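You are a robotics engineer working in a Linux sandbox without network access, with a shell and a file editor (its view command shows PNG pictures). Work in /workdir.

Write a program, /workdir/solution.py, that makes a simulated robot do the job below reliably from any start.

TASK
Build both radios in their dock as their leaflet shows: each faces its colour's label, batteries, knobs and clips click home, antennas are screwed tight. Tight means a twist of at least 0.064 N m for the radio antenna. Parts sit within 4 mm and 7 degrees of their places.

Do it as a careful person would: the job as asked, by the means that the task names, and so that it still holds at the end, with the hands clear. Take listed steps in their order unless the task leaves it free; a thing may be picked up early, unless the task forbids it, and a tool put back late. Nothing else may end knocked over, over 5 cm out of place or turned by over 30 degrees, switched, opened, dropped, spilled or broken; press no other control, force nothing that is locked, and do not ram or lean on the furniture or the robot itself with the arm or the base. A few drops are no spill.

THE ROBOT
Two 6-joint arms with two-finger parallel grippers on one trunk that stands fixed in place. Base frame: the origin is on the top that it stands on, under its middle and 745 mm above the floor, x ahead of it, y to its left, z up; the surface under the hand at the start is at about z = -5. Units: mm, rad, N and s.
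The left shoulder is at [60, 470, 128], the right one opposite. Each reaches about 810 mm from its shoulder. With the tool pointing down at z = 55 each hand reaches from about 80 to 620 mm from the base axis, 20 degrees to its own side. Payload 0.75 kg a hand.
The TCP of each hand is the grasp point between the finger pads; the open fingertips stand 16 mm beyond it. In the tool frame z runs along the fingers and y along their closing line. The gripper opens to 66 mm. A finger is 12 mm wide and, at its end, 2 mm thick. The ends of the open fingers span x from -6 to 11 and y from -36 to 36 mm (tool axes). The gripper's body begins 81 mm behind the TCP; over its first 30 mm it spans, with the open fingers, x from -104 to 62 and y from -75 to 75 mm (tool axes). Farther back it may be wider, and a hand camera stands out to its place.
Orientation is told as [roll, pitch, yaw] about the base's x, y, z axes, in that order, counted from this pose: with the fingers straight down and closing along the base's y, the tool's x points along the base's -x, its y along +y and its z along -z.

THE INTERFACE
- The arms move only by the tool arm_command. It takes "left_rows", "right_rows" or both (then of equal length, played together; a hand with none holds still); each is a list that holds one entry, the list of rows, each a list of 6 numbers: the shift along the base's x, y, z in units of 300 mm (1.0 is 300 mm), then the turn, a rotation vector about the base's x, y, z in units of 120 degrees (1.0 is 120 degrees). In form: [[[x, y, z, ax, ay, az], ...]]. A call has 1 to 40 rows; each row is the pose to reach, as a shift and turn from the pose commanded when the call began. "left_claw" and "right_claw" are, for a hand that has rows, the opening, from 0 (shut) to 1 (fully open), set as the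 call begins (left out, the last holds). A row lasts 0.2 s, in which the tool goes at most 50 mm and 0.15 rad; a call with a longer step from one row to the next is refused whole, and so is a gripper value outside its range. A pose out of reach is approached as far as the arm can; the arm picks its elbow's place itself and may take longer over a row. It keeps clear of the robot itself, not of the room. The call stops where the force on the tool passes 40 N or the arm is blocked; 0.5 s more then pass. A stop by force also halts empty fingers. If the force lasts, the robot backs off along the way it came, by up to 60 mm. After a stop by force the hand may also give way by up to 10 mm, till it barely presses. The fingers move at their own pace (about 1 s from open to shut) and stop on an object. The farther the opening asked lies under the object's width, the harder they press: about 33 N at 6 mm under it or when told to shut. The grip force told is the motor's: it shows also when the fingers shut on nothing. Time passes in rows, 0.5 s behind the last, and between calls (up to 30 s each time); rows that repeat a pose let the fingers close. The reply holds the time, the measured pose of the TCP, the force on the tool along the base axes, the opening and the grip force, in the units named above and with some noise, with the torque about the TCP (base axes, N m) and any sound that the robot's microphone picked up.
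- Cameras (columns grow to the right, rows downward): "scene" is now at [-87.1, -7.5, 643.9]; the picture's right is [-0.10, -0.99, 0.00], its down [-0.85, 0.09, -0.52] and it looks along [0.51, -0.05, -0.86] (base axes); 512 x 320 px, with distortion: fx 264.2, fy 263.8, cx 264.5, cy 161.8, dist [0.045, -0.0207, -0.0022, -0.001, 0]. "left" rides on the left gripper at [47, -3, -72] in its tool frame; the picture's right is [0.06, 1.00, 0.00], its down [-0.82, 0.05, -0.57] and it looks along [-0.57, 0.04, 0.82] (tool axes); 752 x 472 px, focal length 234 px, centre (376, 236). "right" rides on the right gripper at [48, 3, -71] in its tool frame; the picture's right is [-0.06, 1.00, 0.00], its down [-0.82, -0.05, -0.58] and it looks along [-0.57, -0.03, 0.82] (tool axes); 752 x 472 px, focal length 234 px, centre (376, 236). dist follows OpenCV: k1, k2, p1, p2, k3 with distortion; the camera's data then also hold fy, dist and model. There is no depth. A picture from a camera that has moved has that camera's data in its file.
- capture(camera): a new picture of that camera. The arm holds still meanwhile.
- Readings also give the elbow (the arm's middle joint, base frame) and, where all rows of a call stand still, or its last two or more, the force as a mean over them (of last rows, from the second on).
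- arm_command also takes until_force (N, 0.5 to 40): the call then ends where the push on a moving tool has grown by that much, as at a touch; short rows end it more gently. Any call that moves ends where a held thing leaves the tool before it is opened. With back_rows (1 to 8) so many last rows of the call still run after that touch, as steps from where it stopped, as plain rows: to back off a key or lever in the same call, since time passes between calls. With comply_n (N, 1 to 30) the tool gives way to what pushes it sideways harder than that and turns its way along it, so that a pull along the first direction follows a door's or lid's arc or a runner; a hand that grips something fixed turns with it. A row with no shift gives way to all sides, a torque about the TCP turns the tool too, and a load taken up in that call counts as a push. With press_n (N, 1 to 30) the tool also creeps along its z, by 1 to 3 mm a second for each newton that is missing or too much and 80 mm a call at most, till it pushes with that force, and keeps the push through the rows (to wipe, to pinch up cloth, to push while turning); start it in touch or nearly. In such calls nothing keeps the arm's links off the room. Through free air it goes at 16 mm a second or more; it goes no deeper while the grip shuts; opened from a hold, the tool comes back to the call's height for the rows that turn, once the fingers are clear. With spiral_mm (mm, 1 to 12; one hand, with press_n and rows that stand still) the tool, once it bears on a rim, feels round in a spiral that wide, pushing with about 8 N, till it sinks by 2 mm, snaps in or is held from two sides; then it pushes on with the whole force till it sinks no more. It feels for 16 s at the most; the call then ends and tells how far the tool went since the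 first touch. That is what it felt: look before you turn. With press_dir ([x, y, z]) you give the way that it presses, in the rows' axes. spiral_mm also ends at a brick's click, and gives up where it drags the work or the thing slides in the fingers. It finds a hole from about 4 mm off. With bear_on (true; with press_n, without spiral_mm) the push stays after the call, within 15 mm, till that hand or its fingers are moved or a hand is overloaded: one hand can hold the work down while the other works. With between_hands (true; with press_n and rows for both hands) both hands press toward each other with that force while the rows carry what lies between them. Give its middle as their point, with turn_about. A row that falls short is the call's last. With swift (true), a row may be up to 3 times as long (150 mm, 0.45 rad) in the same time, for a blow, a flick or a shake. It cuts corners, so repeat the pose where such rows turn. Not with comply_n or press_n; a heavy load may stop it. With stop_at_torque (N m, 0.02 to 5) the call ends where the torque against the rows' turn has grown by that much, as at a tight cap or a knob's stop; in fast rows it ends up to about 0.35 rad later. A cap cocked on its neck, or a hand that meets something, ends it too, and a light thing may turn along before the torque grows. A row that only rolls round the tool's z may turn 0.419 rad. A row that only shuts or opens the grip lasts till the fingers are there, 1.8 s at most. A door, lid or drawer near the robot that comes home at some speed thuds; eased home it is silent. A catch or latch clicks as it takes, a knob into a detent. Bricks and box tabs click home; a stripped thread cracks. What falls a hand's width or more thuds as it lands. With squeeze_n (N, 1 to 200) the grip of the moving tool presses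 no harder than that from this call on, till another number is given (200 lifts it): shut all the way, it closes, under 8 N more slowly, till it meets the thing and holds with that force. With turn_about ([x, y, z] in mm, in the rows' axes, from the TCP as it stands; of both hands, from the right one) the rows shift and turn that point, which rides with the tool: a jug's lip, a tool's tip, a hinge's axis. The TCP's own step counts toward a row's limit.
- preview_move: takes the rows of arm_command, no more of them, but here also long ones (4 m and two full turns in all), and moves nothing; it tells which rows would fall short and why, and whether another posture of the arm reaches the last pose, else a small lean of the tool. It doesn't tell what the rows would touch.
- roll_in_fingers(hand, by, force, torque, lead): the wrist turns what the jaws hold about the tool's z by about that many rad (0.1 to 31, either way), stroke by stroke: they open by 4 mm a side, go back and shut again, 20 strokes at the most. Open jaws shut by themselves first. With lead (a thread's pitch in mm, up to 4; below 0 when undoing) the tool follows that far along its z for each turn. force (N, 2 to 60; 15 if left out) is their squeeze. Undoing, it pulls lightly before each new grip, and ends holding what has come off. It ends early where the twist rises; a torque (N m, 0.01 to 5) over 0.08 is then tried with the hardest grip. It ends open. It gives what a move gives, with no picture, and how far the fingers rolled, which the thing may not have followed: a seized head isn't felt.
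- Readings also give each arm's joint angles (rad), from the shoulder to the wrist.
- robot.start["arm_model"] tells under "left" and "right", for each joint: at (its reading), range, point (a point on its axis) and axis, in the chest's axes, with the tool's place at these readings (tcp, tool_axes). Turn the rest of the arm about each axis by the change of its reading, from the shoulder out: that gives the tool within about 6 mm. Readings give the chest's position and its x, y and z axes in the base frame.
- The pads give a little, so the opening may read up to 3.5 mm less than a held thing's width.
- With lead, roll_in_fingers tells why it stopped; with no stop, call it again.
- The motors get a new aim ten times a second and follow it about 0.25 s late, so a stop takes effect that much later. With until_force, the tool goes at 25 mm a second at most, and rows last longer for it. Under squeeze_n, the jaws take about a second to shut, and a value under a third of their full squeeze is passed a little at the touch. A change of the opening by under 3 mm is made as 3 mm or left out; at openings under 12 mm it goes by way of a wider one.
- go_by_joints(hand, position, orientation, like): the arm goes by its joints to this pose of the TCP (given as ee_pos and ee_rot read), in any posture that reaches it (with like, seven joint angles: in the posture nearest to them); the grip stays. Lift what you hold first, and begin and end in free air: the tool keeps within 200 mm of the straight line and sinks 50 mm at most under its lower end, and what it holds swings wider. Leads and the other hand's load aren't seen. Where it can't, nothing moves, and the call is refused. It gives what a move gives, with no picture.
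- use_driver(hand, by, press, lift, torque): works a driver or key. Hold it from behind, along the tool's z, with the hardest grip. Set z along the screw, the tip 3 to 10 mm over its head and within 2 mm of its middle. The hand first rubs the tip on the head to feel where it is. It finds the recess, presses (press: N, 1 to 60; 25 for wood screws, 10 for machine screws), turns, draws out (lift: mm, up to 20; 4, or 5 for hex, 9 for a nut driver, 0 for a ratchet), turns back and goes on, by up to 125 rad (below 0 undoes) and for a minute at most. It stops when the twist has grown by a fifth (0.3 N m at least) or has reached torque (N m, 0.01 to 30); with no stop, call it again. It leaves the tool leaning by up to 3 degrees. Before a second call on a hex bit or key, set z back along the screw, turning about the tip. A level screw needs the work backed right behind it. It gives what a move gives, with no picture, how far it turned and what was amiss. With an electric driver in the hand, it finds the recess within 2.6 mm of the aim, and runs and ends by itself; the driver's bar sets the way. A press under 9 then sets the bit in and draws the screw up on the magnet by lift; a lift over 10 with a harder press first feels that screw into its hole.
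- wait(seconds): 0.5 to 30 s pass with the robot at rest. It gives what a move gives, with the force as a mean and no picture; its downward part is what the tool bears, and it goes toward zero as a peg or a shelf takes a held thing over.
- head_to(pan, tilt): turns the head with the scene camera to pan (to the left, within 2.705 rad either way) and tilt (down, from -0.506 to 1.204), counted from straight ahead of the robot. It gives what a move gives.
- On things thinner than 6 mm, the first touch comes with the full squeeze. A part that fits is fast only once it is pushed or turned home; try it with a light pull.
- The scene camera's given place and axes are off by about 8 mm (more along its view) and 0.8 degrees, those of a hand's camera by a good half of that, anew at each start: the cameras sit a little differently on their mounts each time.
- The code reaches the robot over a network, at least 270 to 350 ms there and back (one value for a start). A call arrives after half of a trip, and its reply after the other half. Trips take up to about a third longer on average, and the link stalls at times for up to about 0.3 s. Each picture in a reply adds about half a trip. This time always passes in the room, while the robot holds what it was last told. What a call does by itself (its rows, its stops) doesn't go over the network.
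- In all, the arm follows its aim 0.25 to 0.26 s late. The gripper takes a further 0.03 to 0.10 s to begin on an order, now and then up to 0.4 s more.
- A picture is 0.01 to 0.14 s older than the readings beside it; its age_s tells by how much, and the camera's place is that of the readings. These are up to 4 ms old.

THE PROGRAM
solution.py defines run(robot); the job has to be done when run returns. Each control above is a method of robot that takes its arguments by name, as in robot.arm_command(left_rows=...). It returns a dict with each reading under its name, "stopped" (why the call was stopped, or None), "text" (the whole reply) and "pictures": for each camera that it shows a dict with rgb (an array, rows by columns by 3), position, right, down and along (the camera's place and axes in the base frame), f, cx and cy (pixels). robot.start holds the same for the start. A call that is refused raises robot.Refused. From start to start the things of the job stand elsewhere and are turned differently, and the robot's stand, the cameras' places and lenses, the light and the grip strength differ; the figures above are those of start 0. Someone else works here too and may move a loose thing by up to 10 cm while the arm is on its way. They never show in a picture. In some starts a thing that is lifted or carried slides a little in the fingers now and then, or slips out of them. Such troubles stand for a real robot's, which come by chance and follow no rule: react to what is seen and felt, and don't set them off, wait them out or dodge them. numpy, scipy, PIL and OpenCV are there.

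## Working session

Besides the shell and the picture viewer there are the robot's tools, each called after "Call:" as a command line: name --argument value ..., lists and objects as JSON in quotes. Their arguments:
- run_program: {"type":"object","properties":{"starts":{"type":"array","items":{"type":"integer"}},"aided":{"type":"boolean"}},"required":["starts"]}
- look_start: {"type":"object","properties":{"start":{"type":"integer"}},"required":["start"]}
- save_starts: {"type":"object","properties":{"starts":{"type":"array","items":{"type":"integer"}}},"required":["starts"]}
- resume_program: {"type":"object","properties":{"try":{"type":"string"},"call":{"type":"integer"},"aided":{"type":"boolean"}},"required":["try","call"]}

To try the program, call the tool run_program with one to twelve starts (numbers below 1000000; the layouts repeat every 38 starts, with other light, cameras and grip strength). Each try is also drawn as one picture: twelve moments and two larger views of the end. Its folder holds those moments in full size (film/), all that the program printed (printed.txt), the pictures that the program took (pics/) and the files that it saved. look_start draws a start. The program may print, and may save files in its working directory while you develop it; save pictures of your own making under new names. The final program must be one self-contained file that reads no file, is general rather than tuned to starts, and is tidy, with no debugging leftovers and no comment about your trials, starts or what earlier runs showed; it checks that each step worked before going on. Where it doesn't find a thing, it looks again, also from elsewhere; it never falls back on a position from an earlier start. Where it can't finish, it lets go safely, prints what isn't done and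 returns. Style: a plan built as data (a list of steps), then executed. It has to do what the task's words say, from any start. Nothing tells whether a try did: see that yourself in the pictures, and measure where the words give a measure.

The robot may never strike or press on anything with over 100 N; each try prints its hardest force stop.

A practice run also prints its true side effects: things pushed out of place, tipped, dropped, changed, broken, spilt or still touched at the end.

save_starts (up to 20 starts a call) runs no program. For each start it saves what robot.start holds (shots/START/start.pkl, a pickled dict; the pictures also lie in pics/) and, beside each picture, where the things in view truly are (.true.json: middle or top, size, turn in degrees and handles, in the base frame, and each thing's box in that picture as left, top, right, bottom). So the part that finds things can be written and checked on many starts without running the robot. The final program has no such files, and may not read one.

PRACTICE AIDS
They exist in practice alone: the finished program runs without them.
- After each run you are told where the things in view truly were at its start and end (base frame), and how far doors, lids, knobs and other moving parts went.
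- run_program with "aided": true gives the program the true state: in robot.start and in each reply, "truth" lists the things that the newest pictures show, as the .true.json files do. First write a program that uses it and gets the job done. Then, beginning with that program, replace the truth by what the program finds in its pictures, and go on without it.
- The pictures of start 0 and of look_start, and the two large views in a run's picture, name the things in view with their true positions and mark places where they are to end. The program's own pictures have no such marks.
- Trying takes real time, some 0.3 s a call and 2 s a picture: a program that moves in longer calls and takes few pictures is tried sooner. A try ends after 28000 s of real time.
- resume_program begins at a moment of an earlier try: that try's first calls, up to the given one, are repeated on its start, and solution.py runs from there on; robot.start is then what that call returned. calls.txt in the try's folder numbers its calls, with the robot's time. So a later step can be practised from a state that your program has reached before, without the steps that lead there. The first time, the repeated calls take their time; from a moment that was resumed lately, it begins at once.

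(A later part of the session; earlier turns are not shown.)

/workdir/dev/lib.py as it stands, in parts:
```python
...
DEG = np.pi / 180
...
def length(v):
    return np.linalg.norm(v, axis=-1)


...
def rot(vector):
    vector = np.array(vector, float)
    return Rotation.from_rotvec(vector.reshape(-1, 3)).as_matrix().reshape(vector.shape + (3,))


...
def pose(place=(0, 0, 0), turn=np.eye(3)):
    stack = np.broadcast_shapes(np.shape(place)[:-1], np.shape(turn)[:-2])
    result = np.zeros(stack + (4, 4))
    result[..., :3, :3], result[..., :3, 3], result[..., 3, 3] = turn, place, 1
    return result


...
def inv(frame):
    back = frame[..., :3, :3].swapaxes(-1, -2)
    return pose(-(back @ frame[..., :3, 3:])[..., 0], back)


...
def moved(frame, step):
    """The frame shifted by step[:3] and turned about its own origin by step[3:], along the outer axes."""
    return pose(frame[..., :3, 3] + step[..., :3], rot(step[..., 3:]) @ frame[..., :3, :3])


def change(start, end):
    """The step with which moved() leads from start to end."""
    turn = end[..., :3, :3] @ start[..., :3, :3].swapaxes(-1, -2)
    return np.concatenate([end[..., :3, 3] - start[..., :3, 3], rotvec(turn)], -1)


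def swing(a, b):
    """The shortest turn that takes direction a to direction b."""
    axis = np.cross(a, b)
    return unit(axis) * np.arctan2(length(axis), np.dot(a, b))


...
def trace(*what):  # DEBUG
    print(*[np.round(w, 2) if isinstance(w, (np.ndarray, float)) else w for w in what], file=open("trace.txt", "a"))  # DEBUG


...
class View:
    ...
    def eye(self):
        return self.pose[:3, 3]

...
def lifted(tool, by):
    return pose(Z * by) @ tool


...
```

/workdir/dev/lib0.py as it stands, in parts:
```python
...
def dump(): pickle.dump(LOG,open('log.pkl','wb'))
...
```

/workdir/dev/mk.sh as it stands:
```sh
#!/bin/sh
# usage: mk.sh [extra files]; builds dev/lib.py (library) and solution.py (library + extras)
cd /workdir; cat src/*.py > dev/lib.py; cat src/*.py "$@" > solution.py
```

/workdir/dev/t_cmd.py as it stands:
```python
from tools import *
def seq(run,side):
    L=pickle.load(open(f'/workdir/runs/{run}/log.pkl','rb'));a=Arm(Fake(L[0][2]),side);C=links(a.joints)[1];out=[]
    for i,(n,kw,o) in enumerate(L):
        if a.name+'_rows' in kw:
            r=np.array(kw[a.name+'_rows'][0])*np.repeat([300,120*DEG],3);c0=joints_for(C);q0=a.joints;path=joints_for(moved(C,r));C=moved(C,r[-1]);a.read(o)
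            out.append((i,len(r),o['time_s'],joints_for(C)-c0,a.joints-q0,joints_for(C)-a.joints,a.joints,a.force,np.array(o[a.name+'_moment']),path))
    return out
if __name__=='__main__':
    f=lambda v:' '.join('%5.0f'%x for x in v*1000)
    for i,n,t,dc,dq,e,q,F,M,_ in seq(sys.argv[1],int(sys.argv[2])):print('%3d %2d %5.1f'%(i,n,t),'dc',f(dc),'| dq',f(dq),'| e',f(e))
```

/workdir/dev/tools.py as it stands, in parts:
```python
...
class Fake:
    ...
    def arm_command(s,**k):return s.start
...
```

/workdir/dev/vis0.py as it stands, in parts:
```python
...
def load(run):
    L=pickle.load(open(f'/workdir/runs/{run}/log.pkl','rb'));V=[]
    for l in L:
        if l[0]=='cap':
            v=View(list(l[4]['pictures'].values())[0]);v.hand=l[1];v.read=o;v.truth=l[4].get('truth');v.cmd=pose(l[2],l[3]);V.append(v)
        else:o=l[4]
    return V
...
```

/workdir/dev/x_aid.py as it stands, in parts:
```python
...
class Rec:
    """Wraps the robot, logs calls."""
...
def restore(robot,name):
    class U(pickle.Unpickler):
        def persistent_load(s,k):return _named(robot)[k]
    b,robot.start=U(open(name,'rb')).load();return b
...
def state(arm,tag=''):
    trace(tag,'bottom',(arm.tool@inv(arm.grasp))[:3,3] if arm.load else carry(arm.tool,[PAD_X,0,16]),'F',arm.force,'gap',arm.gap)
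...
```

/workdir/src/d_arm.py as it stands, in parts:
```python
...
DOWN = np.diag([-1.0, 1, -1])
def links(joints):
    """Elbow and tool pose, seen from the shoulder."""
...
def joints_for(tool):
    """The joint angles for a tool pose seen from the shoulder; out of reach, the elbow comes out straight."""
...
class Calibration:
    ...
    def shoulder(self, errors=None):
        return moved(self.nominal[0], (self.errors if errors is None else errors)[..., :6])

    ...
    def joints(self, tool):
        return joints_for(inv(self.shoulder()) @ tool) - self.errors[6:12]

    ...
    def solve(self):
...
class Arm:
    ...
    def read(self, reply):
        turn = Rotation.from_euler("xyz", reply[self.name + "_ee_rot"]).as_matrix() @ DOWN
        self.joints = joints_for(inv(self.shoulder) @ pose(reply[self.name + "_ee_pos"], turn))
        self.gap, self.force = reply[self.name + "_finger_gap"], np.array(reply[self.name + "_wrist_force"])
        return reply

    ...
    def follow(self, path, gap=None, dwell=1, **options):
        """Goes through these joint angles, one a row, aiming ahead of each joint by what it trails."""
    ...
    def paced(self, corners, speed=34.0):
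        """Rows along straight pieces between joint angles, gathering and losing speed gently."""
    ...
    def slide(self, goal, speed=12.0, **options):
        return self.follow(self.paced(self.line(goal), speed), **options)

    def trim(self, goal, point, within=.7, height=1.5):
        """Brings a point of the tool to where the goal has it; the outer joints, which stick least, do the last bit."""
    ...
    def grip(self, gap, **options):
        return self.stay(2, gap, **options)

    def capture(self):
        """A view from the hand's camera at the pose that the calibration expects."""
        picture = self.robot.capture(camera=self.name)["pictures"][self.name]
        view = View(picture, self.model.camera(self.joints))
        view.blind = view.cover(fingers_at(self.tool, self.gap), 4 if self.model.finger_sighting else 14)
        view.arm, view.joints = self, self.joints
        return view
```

View /workdir/pics/a.png

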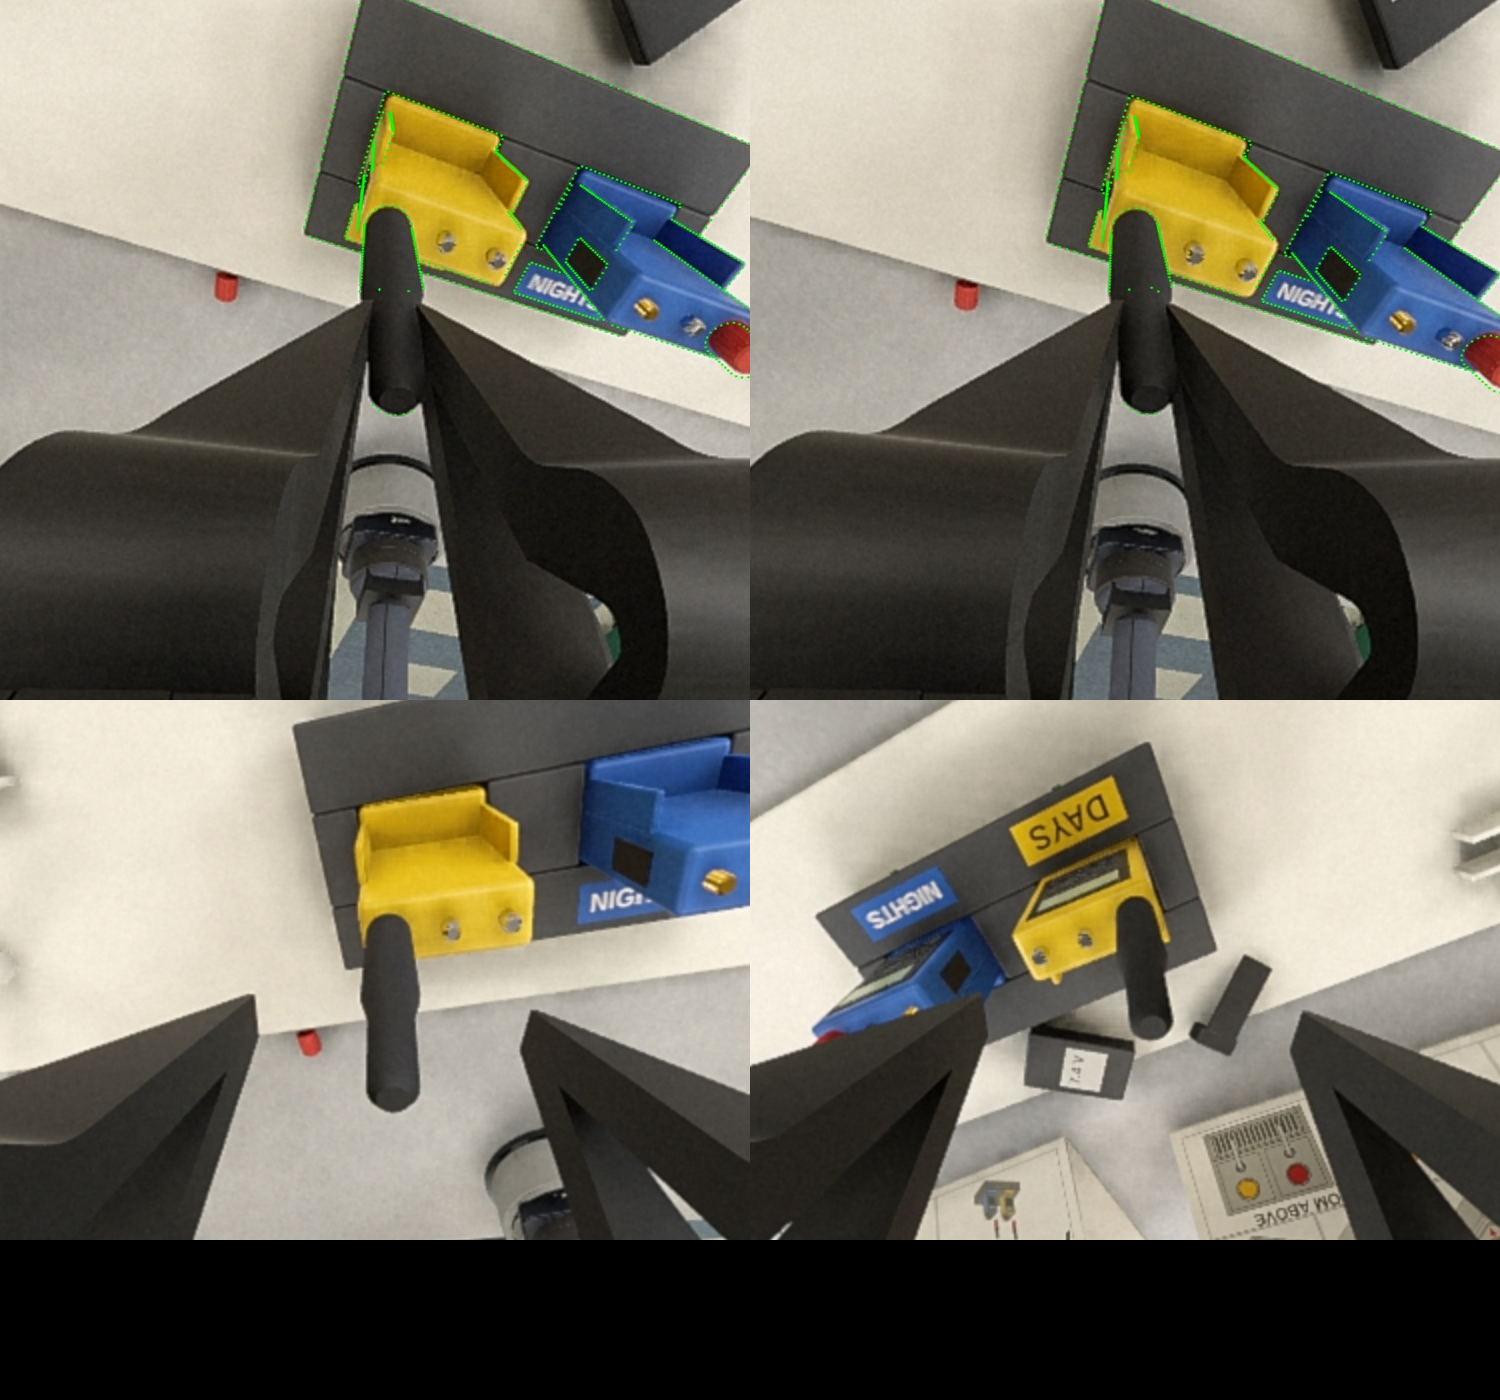

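```bash
cd /workdir && wc -l runs/017_start5/calls.txt; head -2 runs/017_start5/calls.txt; tail -1 runs/017_start5/calls.txt; cat > dev/x1.py <<'E'
def run(robot):
    robot=Rec(robot)
    try:
        b=restore(robot,'/workdir/runs/017_start5/state2.pkl');arm=b.arms[0];m=b.m;t=b.t;part=arm.load
        arm.slide(lifted(t,-14),4);state(arm)
        arm.grip(24);arm.load=None
        top=np.array([-69.5,-8,133+74.])
        def tr():
            o=robot.capture(camera='left');T=min([t for t in o['truth'] if 'ant' in t['name']],key=lambda t:-t['centre'][2]);return T['centre'],T['yaw'],T['tilt']
        for k,sq in enumerate((8,8,8,8,14,200)):
            q=arm.joints.copy();q[5]=-2.6;arm.follow(arm.paced([q]))
            tool=pose(top,rot(swing(arm.tool[:3,2],-Z))@arm.tool[:3,:3]);arm.trim(tool,np.zeros(3))
            o=arm.grip(0,squeeze_n=sq);trace('squeeze',sq,o['left_finger_force'],arm.gap)
            for j in range(5 if k<4 else 2):
                ax=(arm.shoulder@links(arm.joints)[1])[:3,2];n=5 if k<4 else 2
                rows=[[0,0,0,*(ax*.2*(i+1)/(120*DEG))] for i in range(n)]
                o=arm.read(robot.arm_command(left_rows=[rows]))
                trace('q5',arm.joints[5],'M',round(float(np.dot(o['left_moment'],ax)),3),o['left_moment'],arm.force,arm.tool[:3,3],arm.gap,tr() if k>1 or j==4 else '')
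            arm.grip(24)
    finally:
        pickle.dump(robot.log,open('log.pkl','wb'))
E
sh dev/mk.sh dev/x_aid.py dev/x1.py
```

```text
196 runs/017_start5/calls.txt
1 2.1 s arm_command
2 4.4 s arm_command
196 532.8 s capture
```

Call:
resume_program --try "017_start5" --call 181 --aided true

```text
start 5: the program ran to its end; ended at 537 s after 93 calls; force stops 0; side effects: none; picture: runs/018_start5/film.png
truly, at the start (base frame, mm): yellow radio body middle [437.0, 197.0, 62.0], turned -18.0 degrees; blue radio body middle [361.0, -205.0, 62.0], turned 43.0 degrees; battery pack middle [400.0, -39.0, 11.0], turned -42.0 degrees; grey channel knob middle [431.0, 271.0, 10.0], turned 45.0 degrees; red volume knob middle [190.0, 152.0, 0.0], turned -94.0 degrees; belt clip middle [416.0, 80.0, 7.0], turned 33.0 degrees; radio antenna middle [404.0, 329.0, 46.0], turned -97.0 degrees; battery pack middle [347.0, -315.0, 42.0], turned 40.0 degrees; grey channel knob middle [156.0, -344.0, 10.0], turned -26.0 degrees; red volume knob middle [385.0, 9.0, 12.0], turned -61.0 degrees; belt clip middle [270.0, -362.0, 7.0], turned 111.0 degrees; radio antenna middle [321.0, -356.0, 46.0], turned -97.0 degrees; radio leaflet middle [549.0, -313.0, 126.0], turned -93.0 degrees; sauce pump leaflet middle [632.0, 180.0, 126.0], turned -97.0 degrees
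truly, at the end (base frame, mm): yellow radio body middle [299.0, 45.0, 82.0], turned -99.0 degrees; blue radio body middle [287.0, -54.0, 82.0], turned -98.0 degrees; battery pack middle [400.0, -39.0, 11.0], turned -42.0 degrees; grey channel knob middle [431.0, 271.0, 10.0], turned 45.0 degrees; red volume knob middle [190.0, 152.0, 0.0], turned -94.0 degrees; belt clip middle [416.0, 80.0, 7.0], turned 33.0 degrees; radio antenna middle [293.0, 65.0, 176.0], turned -129.0 degrees; battery pack middle [347.0, -315.0, 42.0], turned 40.0 degrees; grey channel knob middle [156.0, -344.0, 10.0], turned -26.0 degrees; red volume knob middle [276.0, -72.0, 142.0], turned -106.0 degrees; belt clip middle [270.0, -362.0, 7.0], turned 111.0 degrees; radio antenna middle [321.0, -356.0, 46.0], turned -97.0 degrees; twin radio dock middle [293.0, -5.0, 24.0], turned -97.0 degrees; white parts board middle [303.0, -6.0, 29.0], turned -97.0 degrees; sauce pump leaflet middle [632.0, 180.0, 126.0], turned -97.0 degrees; radio leaflet middle [549.0, -313.0, 126.0], turned -93.0 degrees
```

```bash
cd /workdir; cat runs/018*/trace.txt | cut -c1-450
```

```text
 bottom [-67.53  -7.1  136.29] F [ 4.  -6.   4.4] gap 9.2
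trim 5 [ 0.42  0.1  -0.84] [-1.11 -0.45 -0.08]
squeeze 8 15.6 9.7
q5 -1.6 M 0.02 [-0.12, -0.17, -0.01] [-4.5  5.6 -0.2] [-69.61  -8.02 207.91] 9.7 
q5 -0.6 M -0.02 [-0.14, -0.21, 0.04] [-4.   6.6 -0.1] [-69.65  -7.99 207.66] 9.7 
q5 0.41 M -0.02 [0.06, -0.2, 0.02] [ 0.1  0.8 -0.9] [-69.82  -7.08 207.66] 9.7 
q5 1.41 M -0.02 [-0.11, -0.27, 0.04] [-5.1  8.   0.8] [-69.08  -7.48 207.2 ] 9.7 
q5 2.41 M -0.0 [0.02, -0.08, 0.0] [-3.4  5.7  0. ] [-69.34  -7.2  207.24] 9.7 ([293.0, 65.0, 178.0], -55.0, 0)
trim 5 [-0.08  0.11  0.64] [0.09 0.01 0.15]
squeeze 8 8.3 9.9
q5 -1.61 M -0.04 [-0.01, -0.14, 0.04] [-2.3  3.9 -0.6] [-71.62 -10.33 205.8 ] 9.9 
q5 -0.6 M -0.02 [-0.03, -0.14, 0.03] [-4.5  6.6 -5.7] [-71.97 -10.94 208.49] 9.9 
q5 0.39 M -0.01 [-0.05, -0.22, 0.02] [-4.4  7.7 -5.3] [-72.99  -9.75 208.19] 10.1 
q5 1.4 M -0.01 [-0.13, -0.15, 0.03] [-5.   8.3 -5.4] [-71.83  -9.32 207.52] 10.3 
q5 2.4 M -0.01 [-0.12, -0.12, 0.03] [-5.   7.9 -5.4] [-70.98 -11.14 208.03] 9.9 ([291.0, 67.0, 180.0], 13.0, 1)
trim 1 [-0.53 -0.21  1.23] [ 0.4   0.06 -0.27]
squeeze 8 6.8 9.9
q5 -1.63 M -0.03 [-0.09, -0.2, 0.04] [-3.6  6.   0.1] [-72.52  -9.63 206.79] 10.1 ([291.0, 68.0, 178.0], -42.0, 1)
q5 -0.62 M -0.02 [-0.05, -0.16, 0.03] [-3.7  6.3 -5.5] [-72.52 -10.54 210.86] 9.9 ([290.0, 68.0, 182.0], -97.0, 2)
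q5 0.38 M -0.06 [-0.04, -0.21, 0.07] [-4.6  8.4 -5.2] [-73.72  -8.87 209.84] 10.3 ([292.0, 69.0, 181.0], -153.0, 2)
q5 1.39 M -0.0 [-0.18, -0.24, 0.04] [-4.4  7.2 -6. ] [-73.65  -8.78 209.21] 10.3 ([292.0, 69.0, 180.0], 146.0, 1)
q5 2.38 M 0.01 [-0.19, -0.06, 0.03] [-5.5  8.7 -6.3] [-73.43  -9.77 209.81] 9.9 ([291.0, 69.0, 181.0], 89.0, 2)
trim 4 [-0.01 -0.6  -0.34] [-0.25  0.1  -0.03]
squeeze 8 5.6 10.1
q5 -1.63 M -0.05 [-0.1, -0.18, 0.06] [-4.7  5.5  0.3] [-71.81  -9.91 207.4 ] 10.1 ([290.0, 67.0, 177.0], 33.0, 1)
q5 -0.63 M -0.06 [0.09, -0.04, 0.05] [-2.8  4.9  0.2] [-72.63 -10.29 208.45] 10.1 ([290.0, 69.0, 177.0], -24.0, 2)
q5 0.38 M -0.03 [-0.07, -0.19, 0.04] [-4.5  7.4 -5. ] [-73.52  -9.38 208.58] 10.3 ([291.0, 70.0, 177.0], -81.0, 2)
q5 1.37 M -0.08 [-0.08, -0.23, 0.1] [-4.9  7.3 -5.8] [-72.81  -8.7  208.01] 10.6 ([292.0, 68.0, 176.0], -110.0, 1)
q5 2.38 M -0.08 [-0.07, -0.1, 0.09] [-4.4  6.  -3.3] [-71.59 -10.39 208.56] 10.1 ([291.0, 67.0, 176.0], -112.0, 1)
trim 5 [-0.36 -0.09  1.02] [ 0.5  -0.26 -0.09]
squeeze 14 15.4 9.7
q5 -2.24 M -0.11 [0.16, -0.04, 0.1] [-0.9  0.9  0.1] [-70.18  -7.25 206.92] 9.7 ([293.0, 65.0, 176.0], -117.0, 0)
q5 -1.83 M -0.04 [-0.11, -0.27, 0.06] [-2.5  4.  -1. ] [-70.74  -7.35 206.82] 9.7 ([292.0, 66.0, 176.0], -120.0, 0)
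trim 5 [ 0.36  1.71 -0.42] [ 1.17 -0.28 -0.01]
squeeze 200 30.1 9.4
q5 -2.22 M -0.06 [-0.03, -0.11, 0.07] [-1.7  6.4  0. ] [-71.24  -7.76 207.22] 9.2 ([293.0, 66.0, 176.0], -129.0, 0)
q5 -1.82 M -0.17 [-0.09, -0.33, 0.19] [-3.1  6.   0.5] [-72.11  -6.9  207.71] 9.4 ([292.0, 66.0, 176.0], -129.0, 0)
```

```bash
cd /workdir
cd dev; cat > t_sag.py <<'E'
from t_cmd import *
data=[]
for r in('007_start2','007_start4','007_start22','006_start29'):
    L=[l for l in pickle.load(open(f'../runs/{r}/log.pkl','rb')) if l[0]=='go']
    for h,side in(('left',-1),('right',1)):
        S=pose((60,-470*side,128));D=[];last=None
        for l in L:
            if l[1]!=h:continue
            if l[4]['stopped']:break
            q=joints_for(inv(S)@pose(l[4][h+'_ee_pos'],Rotation.from_euler('xyz',l[4][h+'_ee_rot']).as_matrix()@DOWN));c=joints_for(inv(S)@pose(l[2],l[3]))
            if last is not None and q[2]>.7 and q[4]>.6:
                prev=joints_for(inv(S)@moved(pose(l[2],l[3]),change(pose(l[2],l[3]),last[1])*min(1,40/length(change(pose(l[2],l[3]),last[1])[:3])))) if len(l)==5 else last[0]
                D.append((q,c-q,np.clip((c-prev)/.03,-1,1)))
            last=c,pose(l[2],l[3])
        data.append((r,h,D))
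def feats(q,d):
    e,T=links(q);rad=lambda p:(p[0]*np.cos(q[0])+p[1]*np.sin(q[0]))/400;w=T[:3,3]-T[:3,2]*130
    F=np.zeros((6,10));F[:,:6]=np.diag(d);F[1,6]=rad(w);F[2,7]=(rad(w)-rad(e))*4/3
    J=change(T,links(q+1e-4*np.eye(6))[1]).T/1e-4;F[4,8]=-J[2,4]/200;F[3,9]=-J[2,3]/200
    M=np.eye(6);M[3:,3:]=T[:3,:3];M[:3,:3]*=1000
    return np.c_[F,np.linalg.solve(J,M)]
for r,h,D in data:
    if len(D)<10:continue
    A=np.vstack([feats(q,d) for q,e,d in D]);y=np.concatenate([e for q,e,d in D])*1000;k=abs(y)<200;x=np.linalg.lstsq(A[k],y[k])[0]
    print(r,h,len(D),'fric',x[:6].round(1),'sag',x[6:10].round(1),'off',x[10:].round(1),'res',np.where(k,y-A@x,0).reshape(-1,6).std(0).round(1))
E
python t_sag.py
```

```text
007_start2 left 56 fric [-16.9  -9.6   3.6  22.2  -0.6  -0.9] sag [ 58.4 -42.9 -50.  -12.4] off [ -5.2  12.4  10.3  -1.1  35.4 -48.9] res [77.1 63.8 48.6 34.9 52.6 43.1]
007_start2 right 51 fric [ 0.9 11.1 10.1  6.1  4.8  2. ] sag [-13.3  -2.2 -48.4  30.4] off [  3.6   6.3   1.2 -29.1   2.2  25.5] res [12.3 23.1 37.1 18.6 29.1 19.9]
007_start4 left 62 fric [ 2.6 10.9  7.9  4.   4.1  3.1] sag [-15.9  -8.3  -3.6  -6.9] off [ 0.5 -0.2 -3.5 -0.5 12.8  0.7] res [ 2.1  8.  19.2  4.9  3.7  3. ]
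007_start4 right 54 fric [ 1.9 13.1  7.2  4.   3.8  3.3] sag [ -8.6 -15.4 -26.    1. ] off [-3.3  0.3  3.7  5.  20.2 -3.2] res [ 3.2  8.5 25.5  6.2 16.8  9.2]
007_start22 left 53 fric [ 3.  12.5  8.7  4.   4.5  4.1] sag [-18.3  -7.9   8.  -10.9] off [  1.2  -2.4  -3.3 -16.6  11.5  -0. ] res [3.  5.4 7.8 3.6 5.2 4.9]
007_start22 right 55 fric [ 4.6 15.8  4.8  0.3  9.8 -4.8] sag [-13.5 -12.6  28.4  29.4] off [ 7.3 -6.5  1.3 -8.8 57.9 41.3] res [30.4 27.1 34.6 33.  55.9 41.8]
```

```bash
cd /workdir && ls && wc -l src/*.py dev/*.py && cat dev/mk.sh
```

```text
dev
pics
runs
shots
solution.py
src
start0
   195 src/a_geometry.py
    89 src/b_shapes.py
   170 src/c_vision.py
   199 src/d_arm.py
   103 src/e_room.py
    40 src/f_finding.py
    93 src/g_bench.py
    71 src/h_planning.py
    26 dev/cal0.py
    13 dev/crops.py
    43 dev/fing0.py
    35 dev/kin0.py
   960 dev/lib.py
    49 dev/lib0.py
    34 dev/model0.py
    14 dev/mont.py
    11 dev/plot.py
    11 dev/t_cmd.py
    11 dev/t_plan.py
    25 dev/t_sag.py
    16 dev/tab.py
    53 dev/tools.py
   124 dev/vis0.py
    21 dev/x1.py
    16 dev/x2.py
    99 dev/x_aid.py
    17 dev/x_survey.py
  2538 total
#!/bin/sh
# usage: mk.sh [extra files]; builds dev/lib.py (library) and solution.py (library + extras)
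cd /workdir; cat src/*.py > dev/lib.py; cat src/*.py "$@" > solution.py
```

```bash
cd /workdir && cat src/a_geometry.py src/b_shapes.py
```

```text
"""Builds the two radios in their dock.

Everything is reckoned in the dock's frame: the origin is under the dock's middle on the board,
x runs from the yellow to the blue label, y away from the labels and z up. Lengths are in mm.
"""
import itertools
from collections import namedtuple

import cv2
import numpy as np
from scipy import ndimage
from scipy.spatial import ConvexHull
from scipy.spatial.transform import Rotation


class Setback(Exception):
    """A step did not work out; it may be tried again after another look."""


# ---------------------------------------------------------------- poses (4 x 4, also in stacks)

DEG = np.pi / 180
X, Y, Z = np.eye(3)
DICE = np.random.default_rng(0)


def length(v):
    return np.linalg.norm(v, axis=-1)


def unit(v):
    return v / np.maximum(length(v), 1e-9)[..., None]


def rot(vector):
    vector = np.array(vector, float)
    return Rotation.from_rotvec(vector.reshape(-1, 3)).as_matrix().reshape(vector.shape + (3,))


def rotvec(matrix):
    return Rotation.from_matrix(matrix.reshape(-1, 3, 3)).as_rotvec().reshape(matrix.shape[:-1])


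def pose(place=(0, 0, 0), turn=np.eye(3)):
    stack = np.broadcast_shapes(np.shape(place)[:-1], np.shape(turn)[:-2])
    result = np.zeros(stack + (4, 4))
    result[..., :3, :3], result[..., :3, 3], result[..., 3, 3] = turn, place, 1
    return result


def spin(vector):
    return pose(turn=rot(vector))


def inv(frame):
    back = frame[..., :3, :3].swapaxes(-1, -2)
    return pose(-(back @ frame[..., :3, 3:])[..., 0], back)


def carry(frame, points):
    """Points given in the frame (or in each of a stack of frames), in the outer axes."""
    shift = frame[:3, 3] if frame.ndim == 2 else frame[..., None, :3, 3]
    return np.asarray(points, float) @ frame[..., :3, :3].swapaxes(-1, -2) + shift


def moved(frame, step):
    """The frame shifted by step[:3] and turned about its own origin by step[3:], along the outer axes."""
    return pose(frame[..., :3, 3] + step[..., :3], rot(step[..., 3:]) @ frame[..., :3, :3])


def change(start, end):
    """The step with which moved() leads from start to end."""
    turn = end[..., :3, :3] @ start[..., :3, :3].swapaxes(-1, -2)
    return np.concatenate([end[..., :3, 3] - start[..., :3, 3], rotvec(turn)], -1)


def swing(a, b):
    """The shortest turn that takes direction a to direction b."""
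    axis = np.cross(a, b)
    return unit(axis) * np.arctan2(length(axis), np.dot(a, b))


def doubt(shift, turn):
    """The covariance of a step, from its spreads in mm and in degrees."""
    return np.diag(np.r_[np.ones(3) * shift, np.ones(3) * turn * DEG] ** 2)


# ---------------------------------------------------------------- solids

# Each ink is the mix of red, green and blue that is higher inside an outline than outside.
NONE, DARK, LIGHT, YELLOW, BLUE, RED, GREY = range(7)
INKS = np.array([[0, 0, 0], [-.33, -.34, -.33], [.33, .34, .33], [.5, .5, -1], [-1, 0, 1],
                 [1, -.5, -.5], [.33, .34, .33]], np.float32)


class Solid:
    """A convex piece: the hull of some corners, grown by a rounding."""

    def __init__(self, corners, ink=NONE, rounding=0.0, spacing=2.5):
        self.corners, self.ink, self.rounding = np.array(corners, float), ink, rounding
        hull = ConvexHull(self.corners)
        planes = hull.equations[np.unique(hull.equations.round(3) + 0.0, axis=0, return_index=True)[1]]
        self.normals, self.offsets = planes[:, :3], planes[:, 3] - rounding
        edges = {}
        for i, near in enumerate(hull.neighbors):
            for j in near:
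                one, other = hull.equations[i, :3], hull.equations[j, :3]
                if i < j and one @ other < 0.9999:
                    edges[tuple(sorted(set(hull.simplices[i]) & set(hull.simplices[j])))] = one, other
        samples = []
        for (i, j), (one, other) in sorted(edges.items()):
            a, run = self.corners[i], self.corners[j] - self.corners[i]
            count = int(length(run) / spacing + 0.73)
            samples += [(a + run * (k + .5) / count, unit(run), one, other) for k in range(count)]
        self.samples = np.array(samples).reshape(-1, 4, 3)

    def distance(self, points):
        return (points @ self.normals.T + self.offsets).max(-1)

    def entry(self, eye, points):
        """At what share of the way from the eye to each point the piece begins (inf: missed)."""
        slope, height = (points - eye) @ self.normals.T, self.normals @ eye + self.offsets
        cut = -height / np.where(np.abs(slope) < 1e-9, 1e-9, slope)
        near, far = np.where(slope < 0, cut, 0).max(1), np.where(slope >= 0, cut, np.inf).min(1)
        return np.where(near < far, near, np.inf)

    def outline(self, eye):
        """Points of the outline as seen from the eye, and the way out of it at each."""
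        point, run, one, other = self.samples.transpose(1, 0, 2)
        ray = point - eye
        rim = ((ray * one).sum(1) + self.rounding) * ((ray * other).sum(1) + self.rounding) < 0
        out = unit(np.cross(run[rim], ray[rim]))
        out *= np.sign((out * (one + other)[rim]).sum(1))[:, None]
        return point[rim] + self.rounding * out, out


def box(x, y, z, ink=NONE, rounding=0.0, spacing=2.5):
    spans = [(min(span) + rounding, max(span) - rounding) for span in (x, y, z)]
    return Solid(list(itertools.product(*spans)), ink, rounding, spacing)


def lathe(x, y, rings, ink=NONE, rounding=0.0, spacing=2.0, sides=20):
    """An upright round piece; rings are (height, radius)."""
    angles = (np.arange(sides) + .5) * 2 * np.pi / sides
    low, high = rings[0][0] + rounding, rings[-1][0] - rounding
    return Solid([(x + (r - rounding) * np.cos(a), y + (r - rounding) * np.sin(a), np.clip(z, low, high))
                  for z, r in rings for a in angles], ink, rounding, spacing)


class Shape:
    """Solids that form one rigid thing, with points spread over its edges."""

    def __init__(self, *solids):
        self.solids = solids
        rims = np.vstack([s.samples[:, 0] + s.rounding * unit(s.samples[:, 2] + s.samples[:, 3]) for s in solids])
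        self.points = rims[np.unique(np.round(rims / 4.5), axis=0, return_index=True)[1]]
        self.low = np.min([s.corners.min(0) - s.rounding for s in solids], 0)
        self.high = np.max([s.corners.max(0) + s.rounding for s in solids], 0)
        self.middle, self.radius = (self.low + self.high) / 2, length(self.high - self.low) / 2


class Thing:
    """A shape at a pose."""

    def __init__(self, shape, frame=np.eye(4)):
        self.shape, self.pose = shape, frame

    @property
    def middle(self):
        return carry(self.pose, self.shape.middle)

    def distance(self, points, within=np.inf):
        """How far the points are from the thing; beyond `within` a lower bound will do."""
        local = carry(inv(self.pose), points)
        bound = length(np.maximum(np.maximum(self.shape.low - local, local - self.shape.high), 0))
        near = bound <= within
        exact = np.min([solid.distance(local[near]) for solid in self.shape.solids], 0)
        bound[near] = np.where(bound[near] > 0, np.maximum(exact, bound[near]), exact)
        return bound

    def hides(self, eye, points, spared=None):
        """Which points the thing hides from the eye; `spared` names a solid for each that does not count."""
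        ray, centre = unit(points - eye), self.middle - eye
        near = np.flatnonzero(centre @ centre - np.maximum(ray @ centre, 0) ** 2 < self.shape.radius ** 2)
        hidden = np.zeros(len(points), bool)
        if len(near):
            back = inv(self.pose)
            eye, local = carry(back, eye), carry(back, points[near])
            for k, solid in enumerate(self.shape.solids):
                hidden[near] |= (solid.entry(eye, local) < .998) & (spared is None or spared[near] != k)
        return hidden


def trace(*what):  # DEBUG
    print(*[np.round(w, 2) if isinstance(w, (np.ndarray, float)) else w for w in what], file=open("trace.txt", "a"))  # DEBUG


# ---------------------------------------------------------------- the things of the job

TABLE_Z = -10.0
DOCK_TOP = 42.0
SIDES = (-1, 1)

DOCK = Thing(Shape(
    box((-100, 100), (-55, 55), (0, DOCK_TOP), DARK, 2, 4),
    box((-78, -22), (-49, -30), (42.1, 42.3), YELLOW), box((22, 78), (-49, -30), (42.1, 42.3), BLUE),
    *[box((s * 20.5, s * 79.5), (-21.5, 21.5), (42, 42.05), DARK) for s in SIDES]))
BOARD = Thing(Shape(box((-380, 380), (-110, 130), (-.6, -.5), LIGHT, 0, 8),
                    box((-379.5, 379.5), (-109.5, 129.5), (TABLE_Z, -.7), spacing=50)))
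STANDS = [Thing(shape, pose((s * x, y, 0))) for s in SIDES for x, y, shape in (
    (270, 70, Shape(*[box((-20, 20), (k * 9, k * 13), (0, 18), GREY, .5) for k in SIDES])),
    (325, -30, Shape(box((-12, 12), (-8, 8), (0, 62), GREY, 1))),
    (345, 70, Shape(lathe(0, 0, [(0, 12), (10, 12)], GREY))))]
FIXTURES = [DOCK, BOARD] + STANDS
LEAFLET = Shape(Solid([(x, y, z) for x in (-210, 210) for y, z in ((-96, 1), (-94, 0), (39, 265), (41, 264))],
                      GREY, 0, 8),
                Solid([(x, y, z) for x in (-208, 208) for y, z in ((-92, 0), (96, 0), (41, 261))], spacing=50))


def body_shape(ink):
    """A radio's body, from the middle of its underside; the screen looks along -y."""
    return Shape(box((-28, 28), (-20, 2), (0, 110), ink, 4), box((-28, 28), (-8, 20), (0, 26), ink, 3.6),
                 *[box((s * 25, s * 28), (-2, 13.6), (22, 84.5), ink, .5) for s in SIDES],
                 *[lathe(x, -9, [(110, 3), (118, 3)], sides=8) for x in (-19.3, 0, 19.3)],
                 box((-22, 22), (-20.3, -20.1), (37, 102), DARK), box((-28.3, -28.1), (-15, -3), (58, 90), DARK))


BATTERY = Shape(box((-24, 24), (-8, 8), (0, 78), DARK, 2), box((-17, 17), (8.1, 8.3), (20, 50), LIGHT))
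CLIP = Shape(box((-15, 15), (-10.5, 10.5), (55, 68), DARK, 1.8), box((-12, 12), (7.6, 10.5), (0, 56), DARK, .4))
GREY_KNOB = Shape(lathe(0, 0, [(0, 7.4), (22, 7.4)], GREY, 1.2))
RED_KNOB = Shape(lathe(0, 0, [(0, 7.1), (17, 7.1)], RED, 1))
ANTENNA = Shape(lathe(0, 0, [(0, 7.5), (46, 7.5), (55, 5.5)], DARK), lathe(0, 0, [(53, 5.5), (85, 5)], DARK, 1))


def finger_pieces(sections, side, ink=NONE, spacing=4.0):
    """Solids between cross-sections (z, x from, x to, y from, y to); y counts outward from the pad."""
    rings = [[(x, side * y, z) for x in (x0, x1) for y in (y0, y1)] for z, x0, x1, y0, y1 in sections]
    return [Solid(a + b, ink, 0, spacing) for a, b in zip(rings, rings[1:])]


FINGER_TIP = [(16, -1.47, 8.37, 0, 1.88), (-15, -12.67, 14.62, 3.09, 15.43)]
FINGER_ROOT = [(-14, -12.67, 14.62, 2.8, 15.43), (-35, -27, 22, 4, 25), (-45, -31, 29, 5, 28),
               (-56, -31, 29, 5.5, 29), (-72, -22, 22, 5.5, 30)]
FINGERS = [Shape(*finger_pieces(FINGER_TIP, s, DARK, 1), *finger_pieces(FINGER_ROOT, s, spacing=12)) for s in SIDES]
OPEN = 66.0


def fingers_at(tool, gap):
    return [Thing(shape, tool @ pose(Y * s * gap / 2)) for s, shape in zip(SIDES, FINGERS)]


# ---------------------------------------------------------------- kinds of parts and ways to hold them

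PAD_X, TIP_Z = 3.5, 16.0  # the middle of the pads and the fingers' ends, in the tool's frame
Grip = namedtuple("Grip", "pose width cost")
Kind = namedtuple("Kind", "name shape ink grips round")


def grips(across, width, points, tilts, depths, cost=0.0):
    """Tool poses in a part's frame that pinch it at these points, from its top or tilted by some degrees."""
    found = []
    for (k, point), tilt, (n, depth), s in itertools.product(enumerate(points), tilts, enumerate(depths), SIDES):
        along = rot(across * tilt * DEG) @ -Z
        turn = np.stack([np.cross(s * across, along), s * across, along], 1)
        found.append(Grip(pose(point - turn @ (PAD_X, 0, TIP_Z - depth), turn), width, cost + .5 * (k + n)))
    return found


TILTS = [0] + [s * t for s in SIDES for t in (15, 30, 38, 45, 52, 60, 75, 90)]
BODY_GRIPS = (grips(Y, 22, [(0, -9, 94)], TILTS, [8]) + grips(X, 56, [(0, -9, 97), (0, -7, 60)], TILTS, [6])
              + grips(Y, 22, [(0, -9, 100)], TILTS, [2], 1))
YELLOW_BODY = Kind("yellow body", body_shape(YELLOW), YELLOW, BODY_GRIPS, False)
BLUE_BODY = Kind("blue body", body_shape(BLUE), BLUE, BODY_GRIPS, False)
BATTERIES = Kind("battery", BATTERY, DARK, grips(X, 48, [(0, 1, 69), (0, 1, 62)], TILTS, [5, 2.5]), False)
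CLIPS = Kind("clip", CLIP, DARK, grips(X, 30, [(0, 1, 62)], TILTS, [5, 2.5]), False)
GREY_KNOBS = Kind("grey knob", GREY_KNOB, GREY, grips(X, 14.8, [(0, 0, 12)], TILTS, [5, 2.5, 1]), True)
RED_KNOBS = Kind("red knob", RED_KNOB, RED, grips(X, 14.2, [(0, 0, 10)], TILTS, [5, 2.5, 1]), True)
ANTENNAS = Kind("antenna", ANTENNA, DARK, grips(X, 10.5, [(0, 0, 70)], TILTS, [10, 2]), True)


class Part(Thing):
    def __init__(self, kind, frame):
        super().__init__(kind.shape, frame)
        self.kind, self.views, self.fixed = kind, [], False
```

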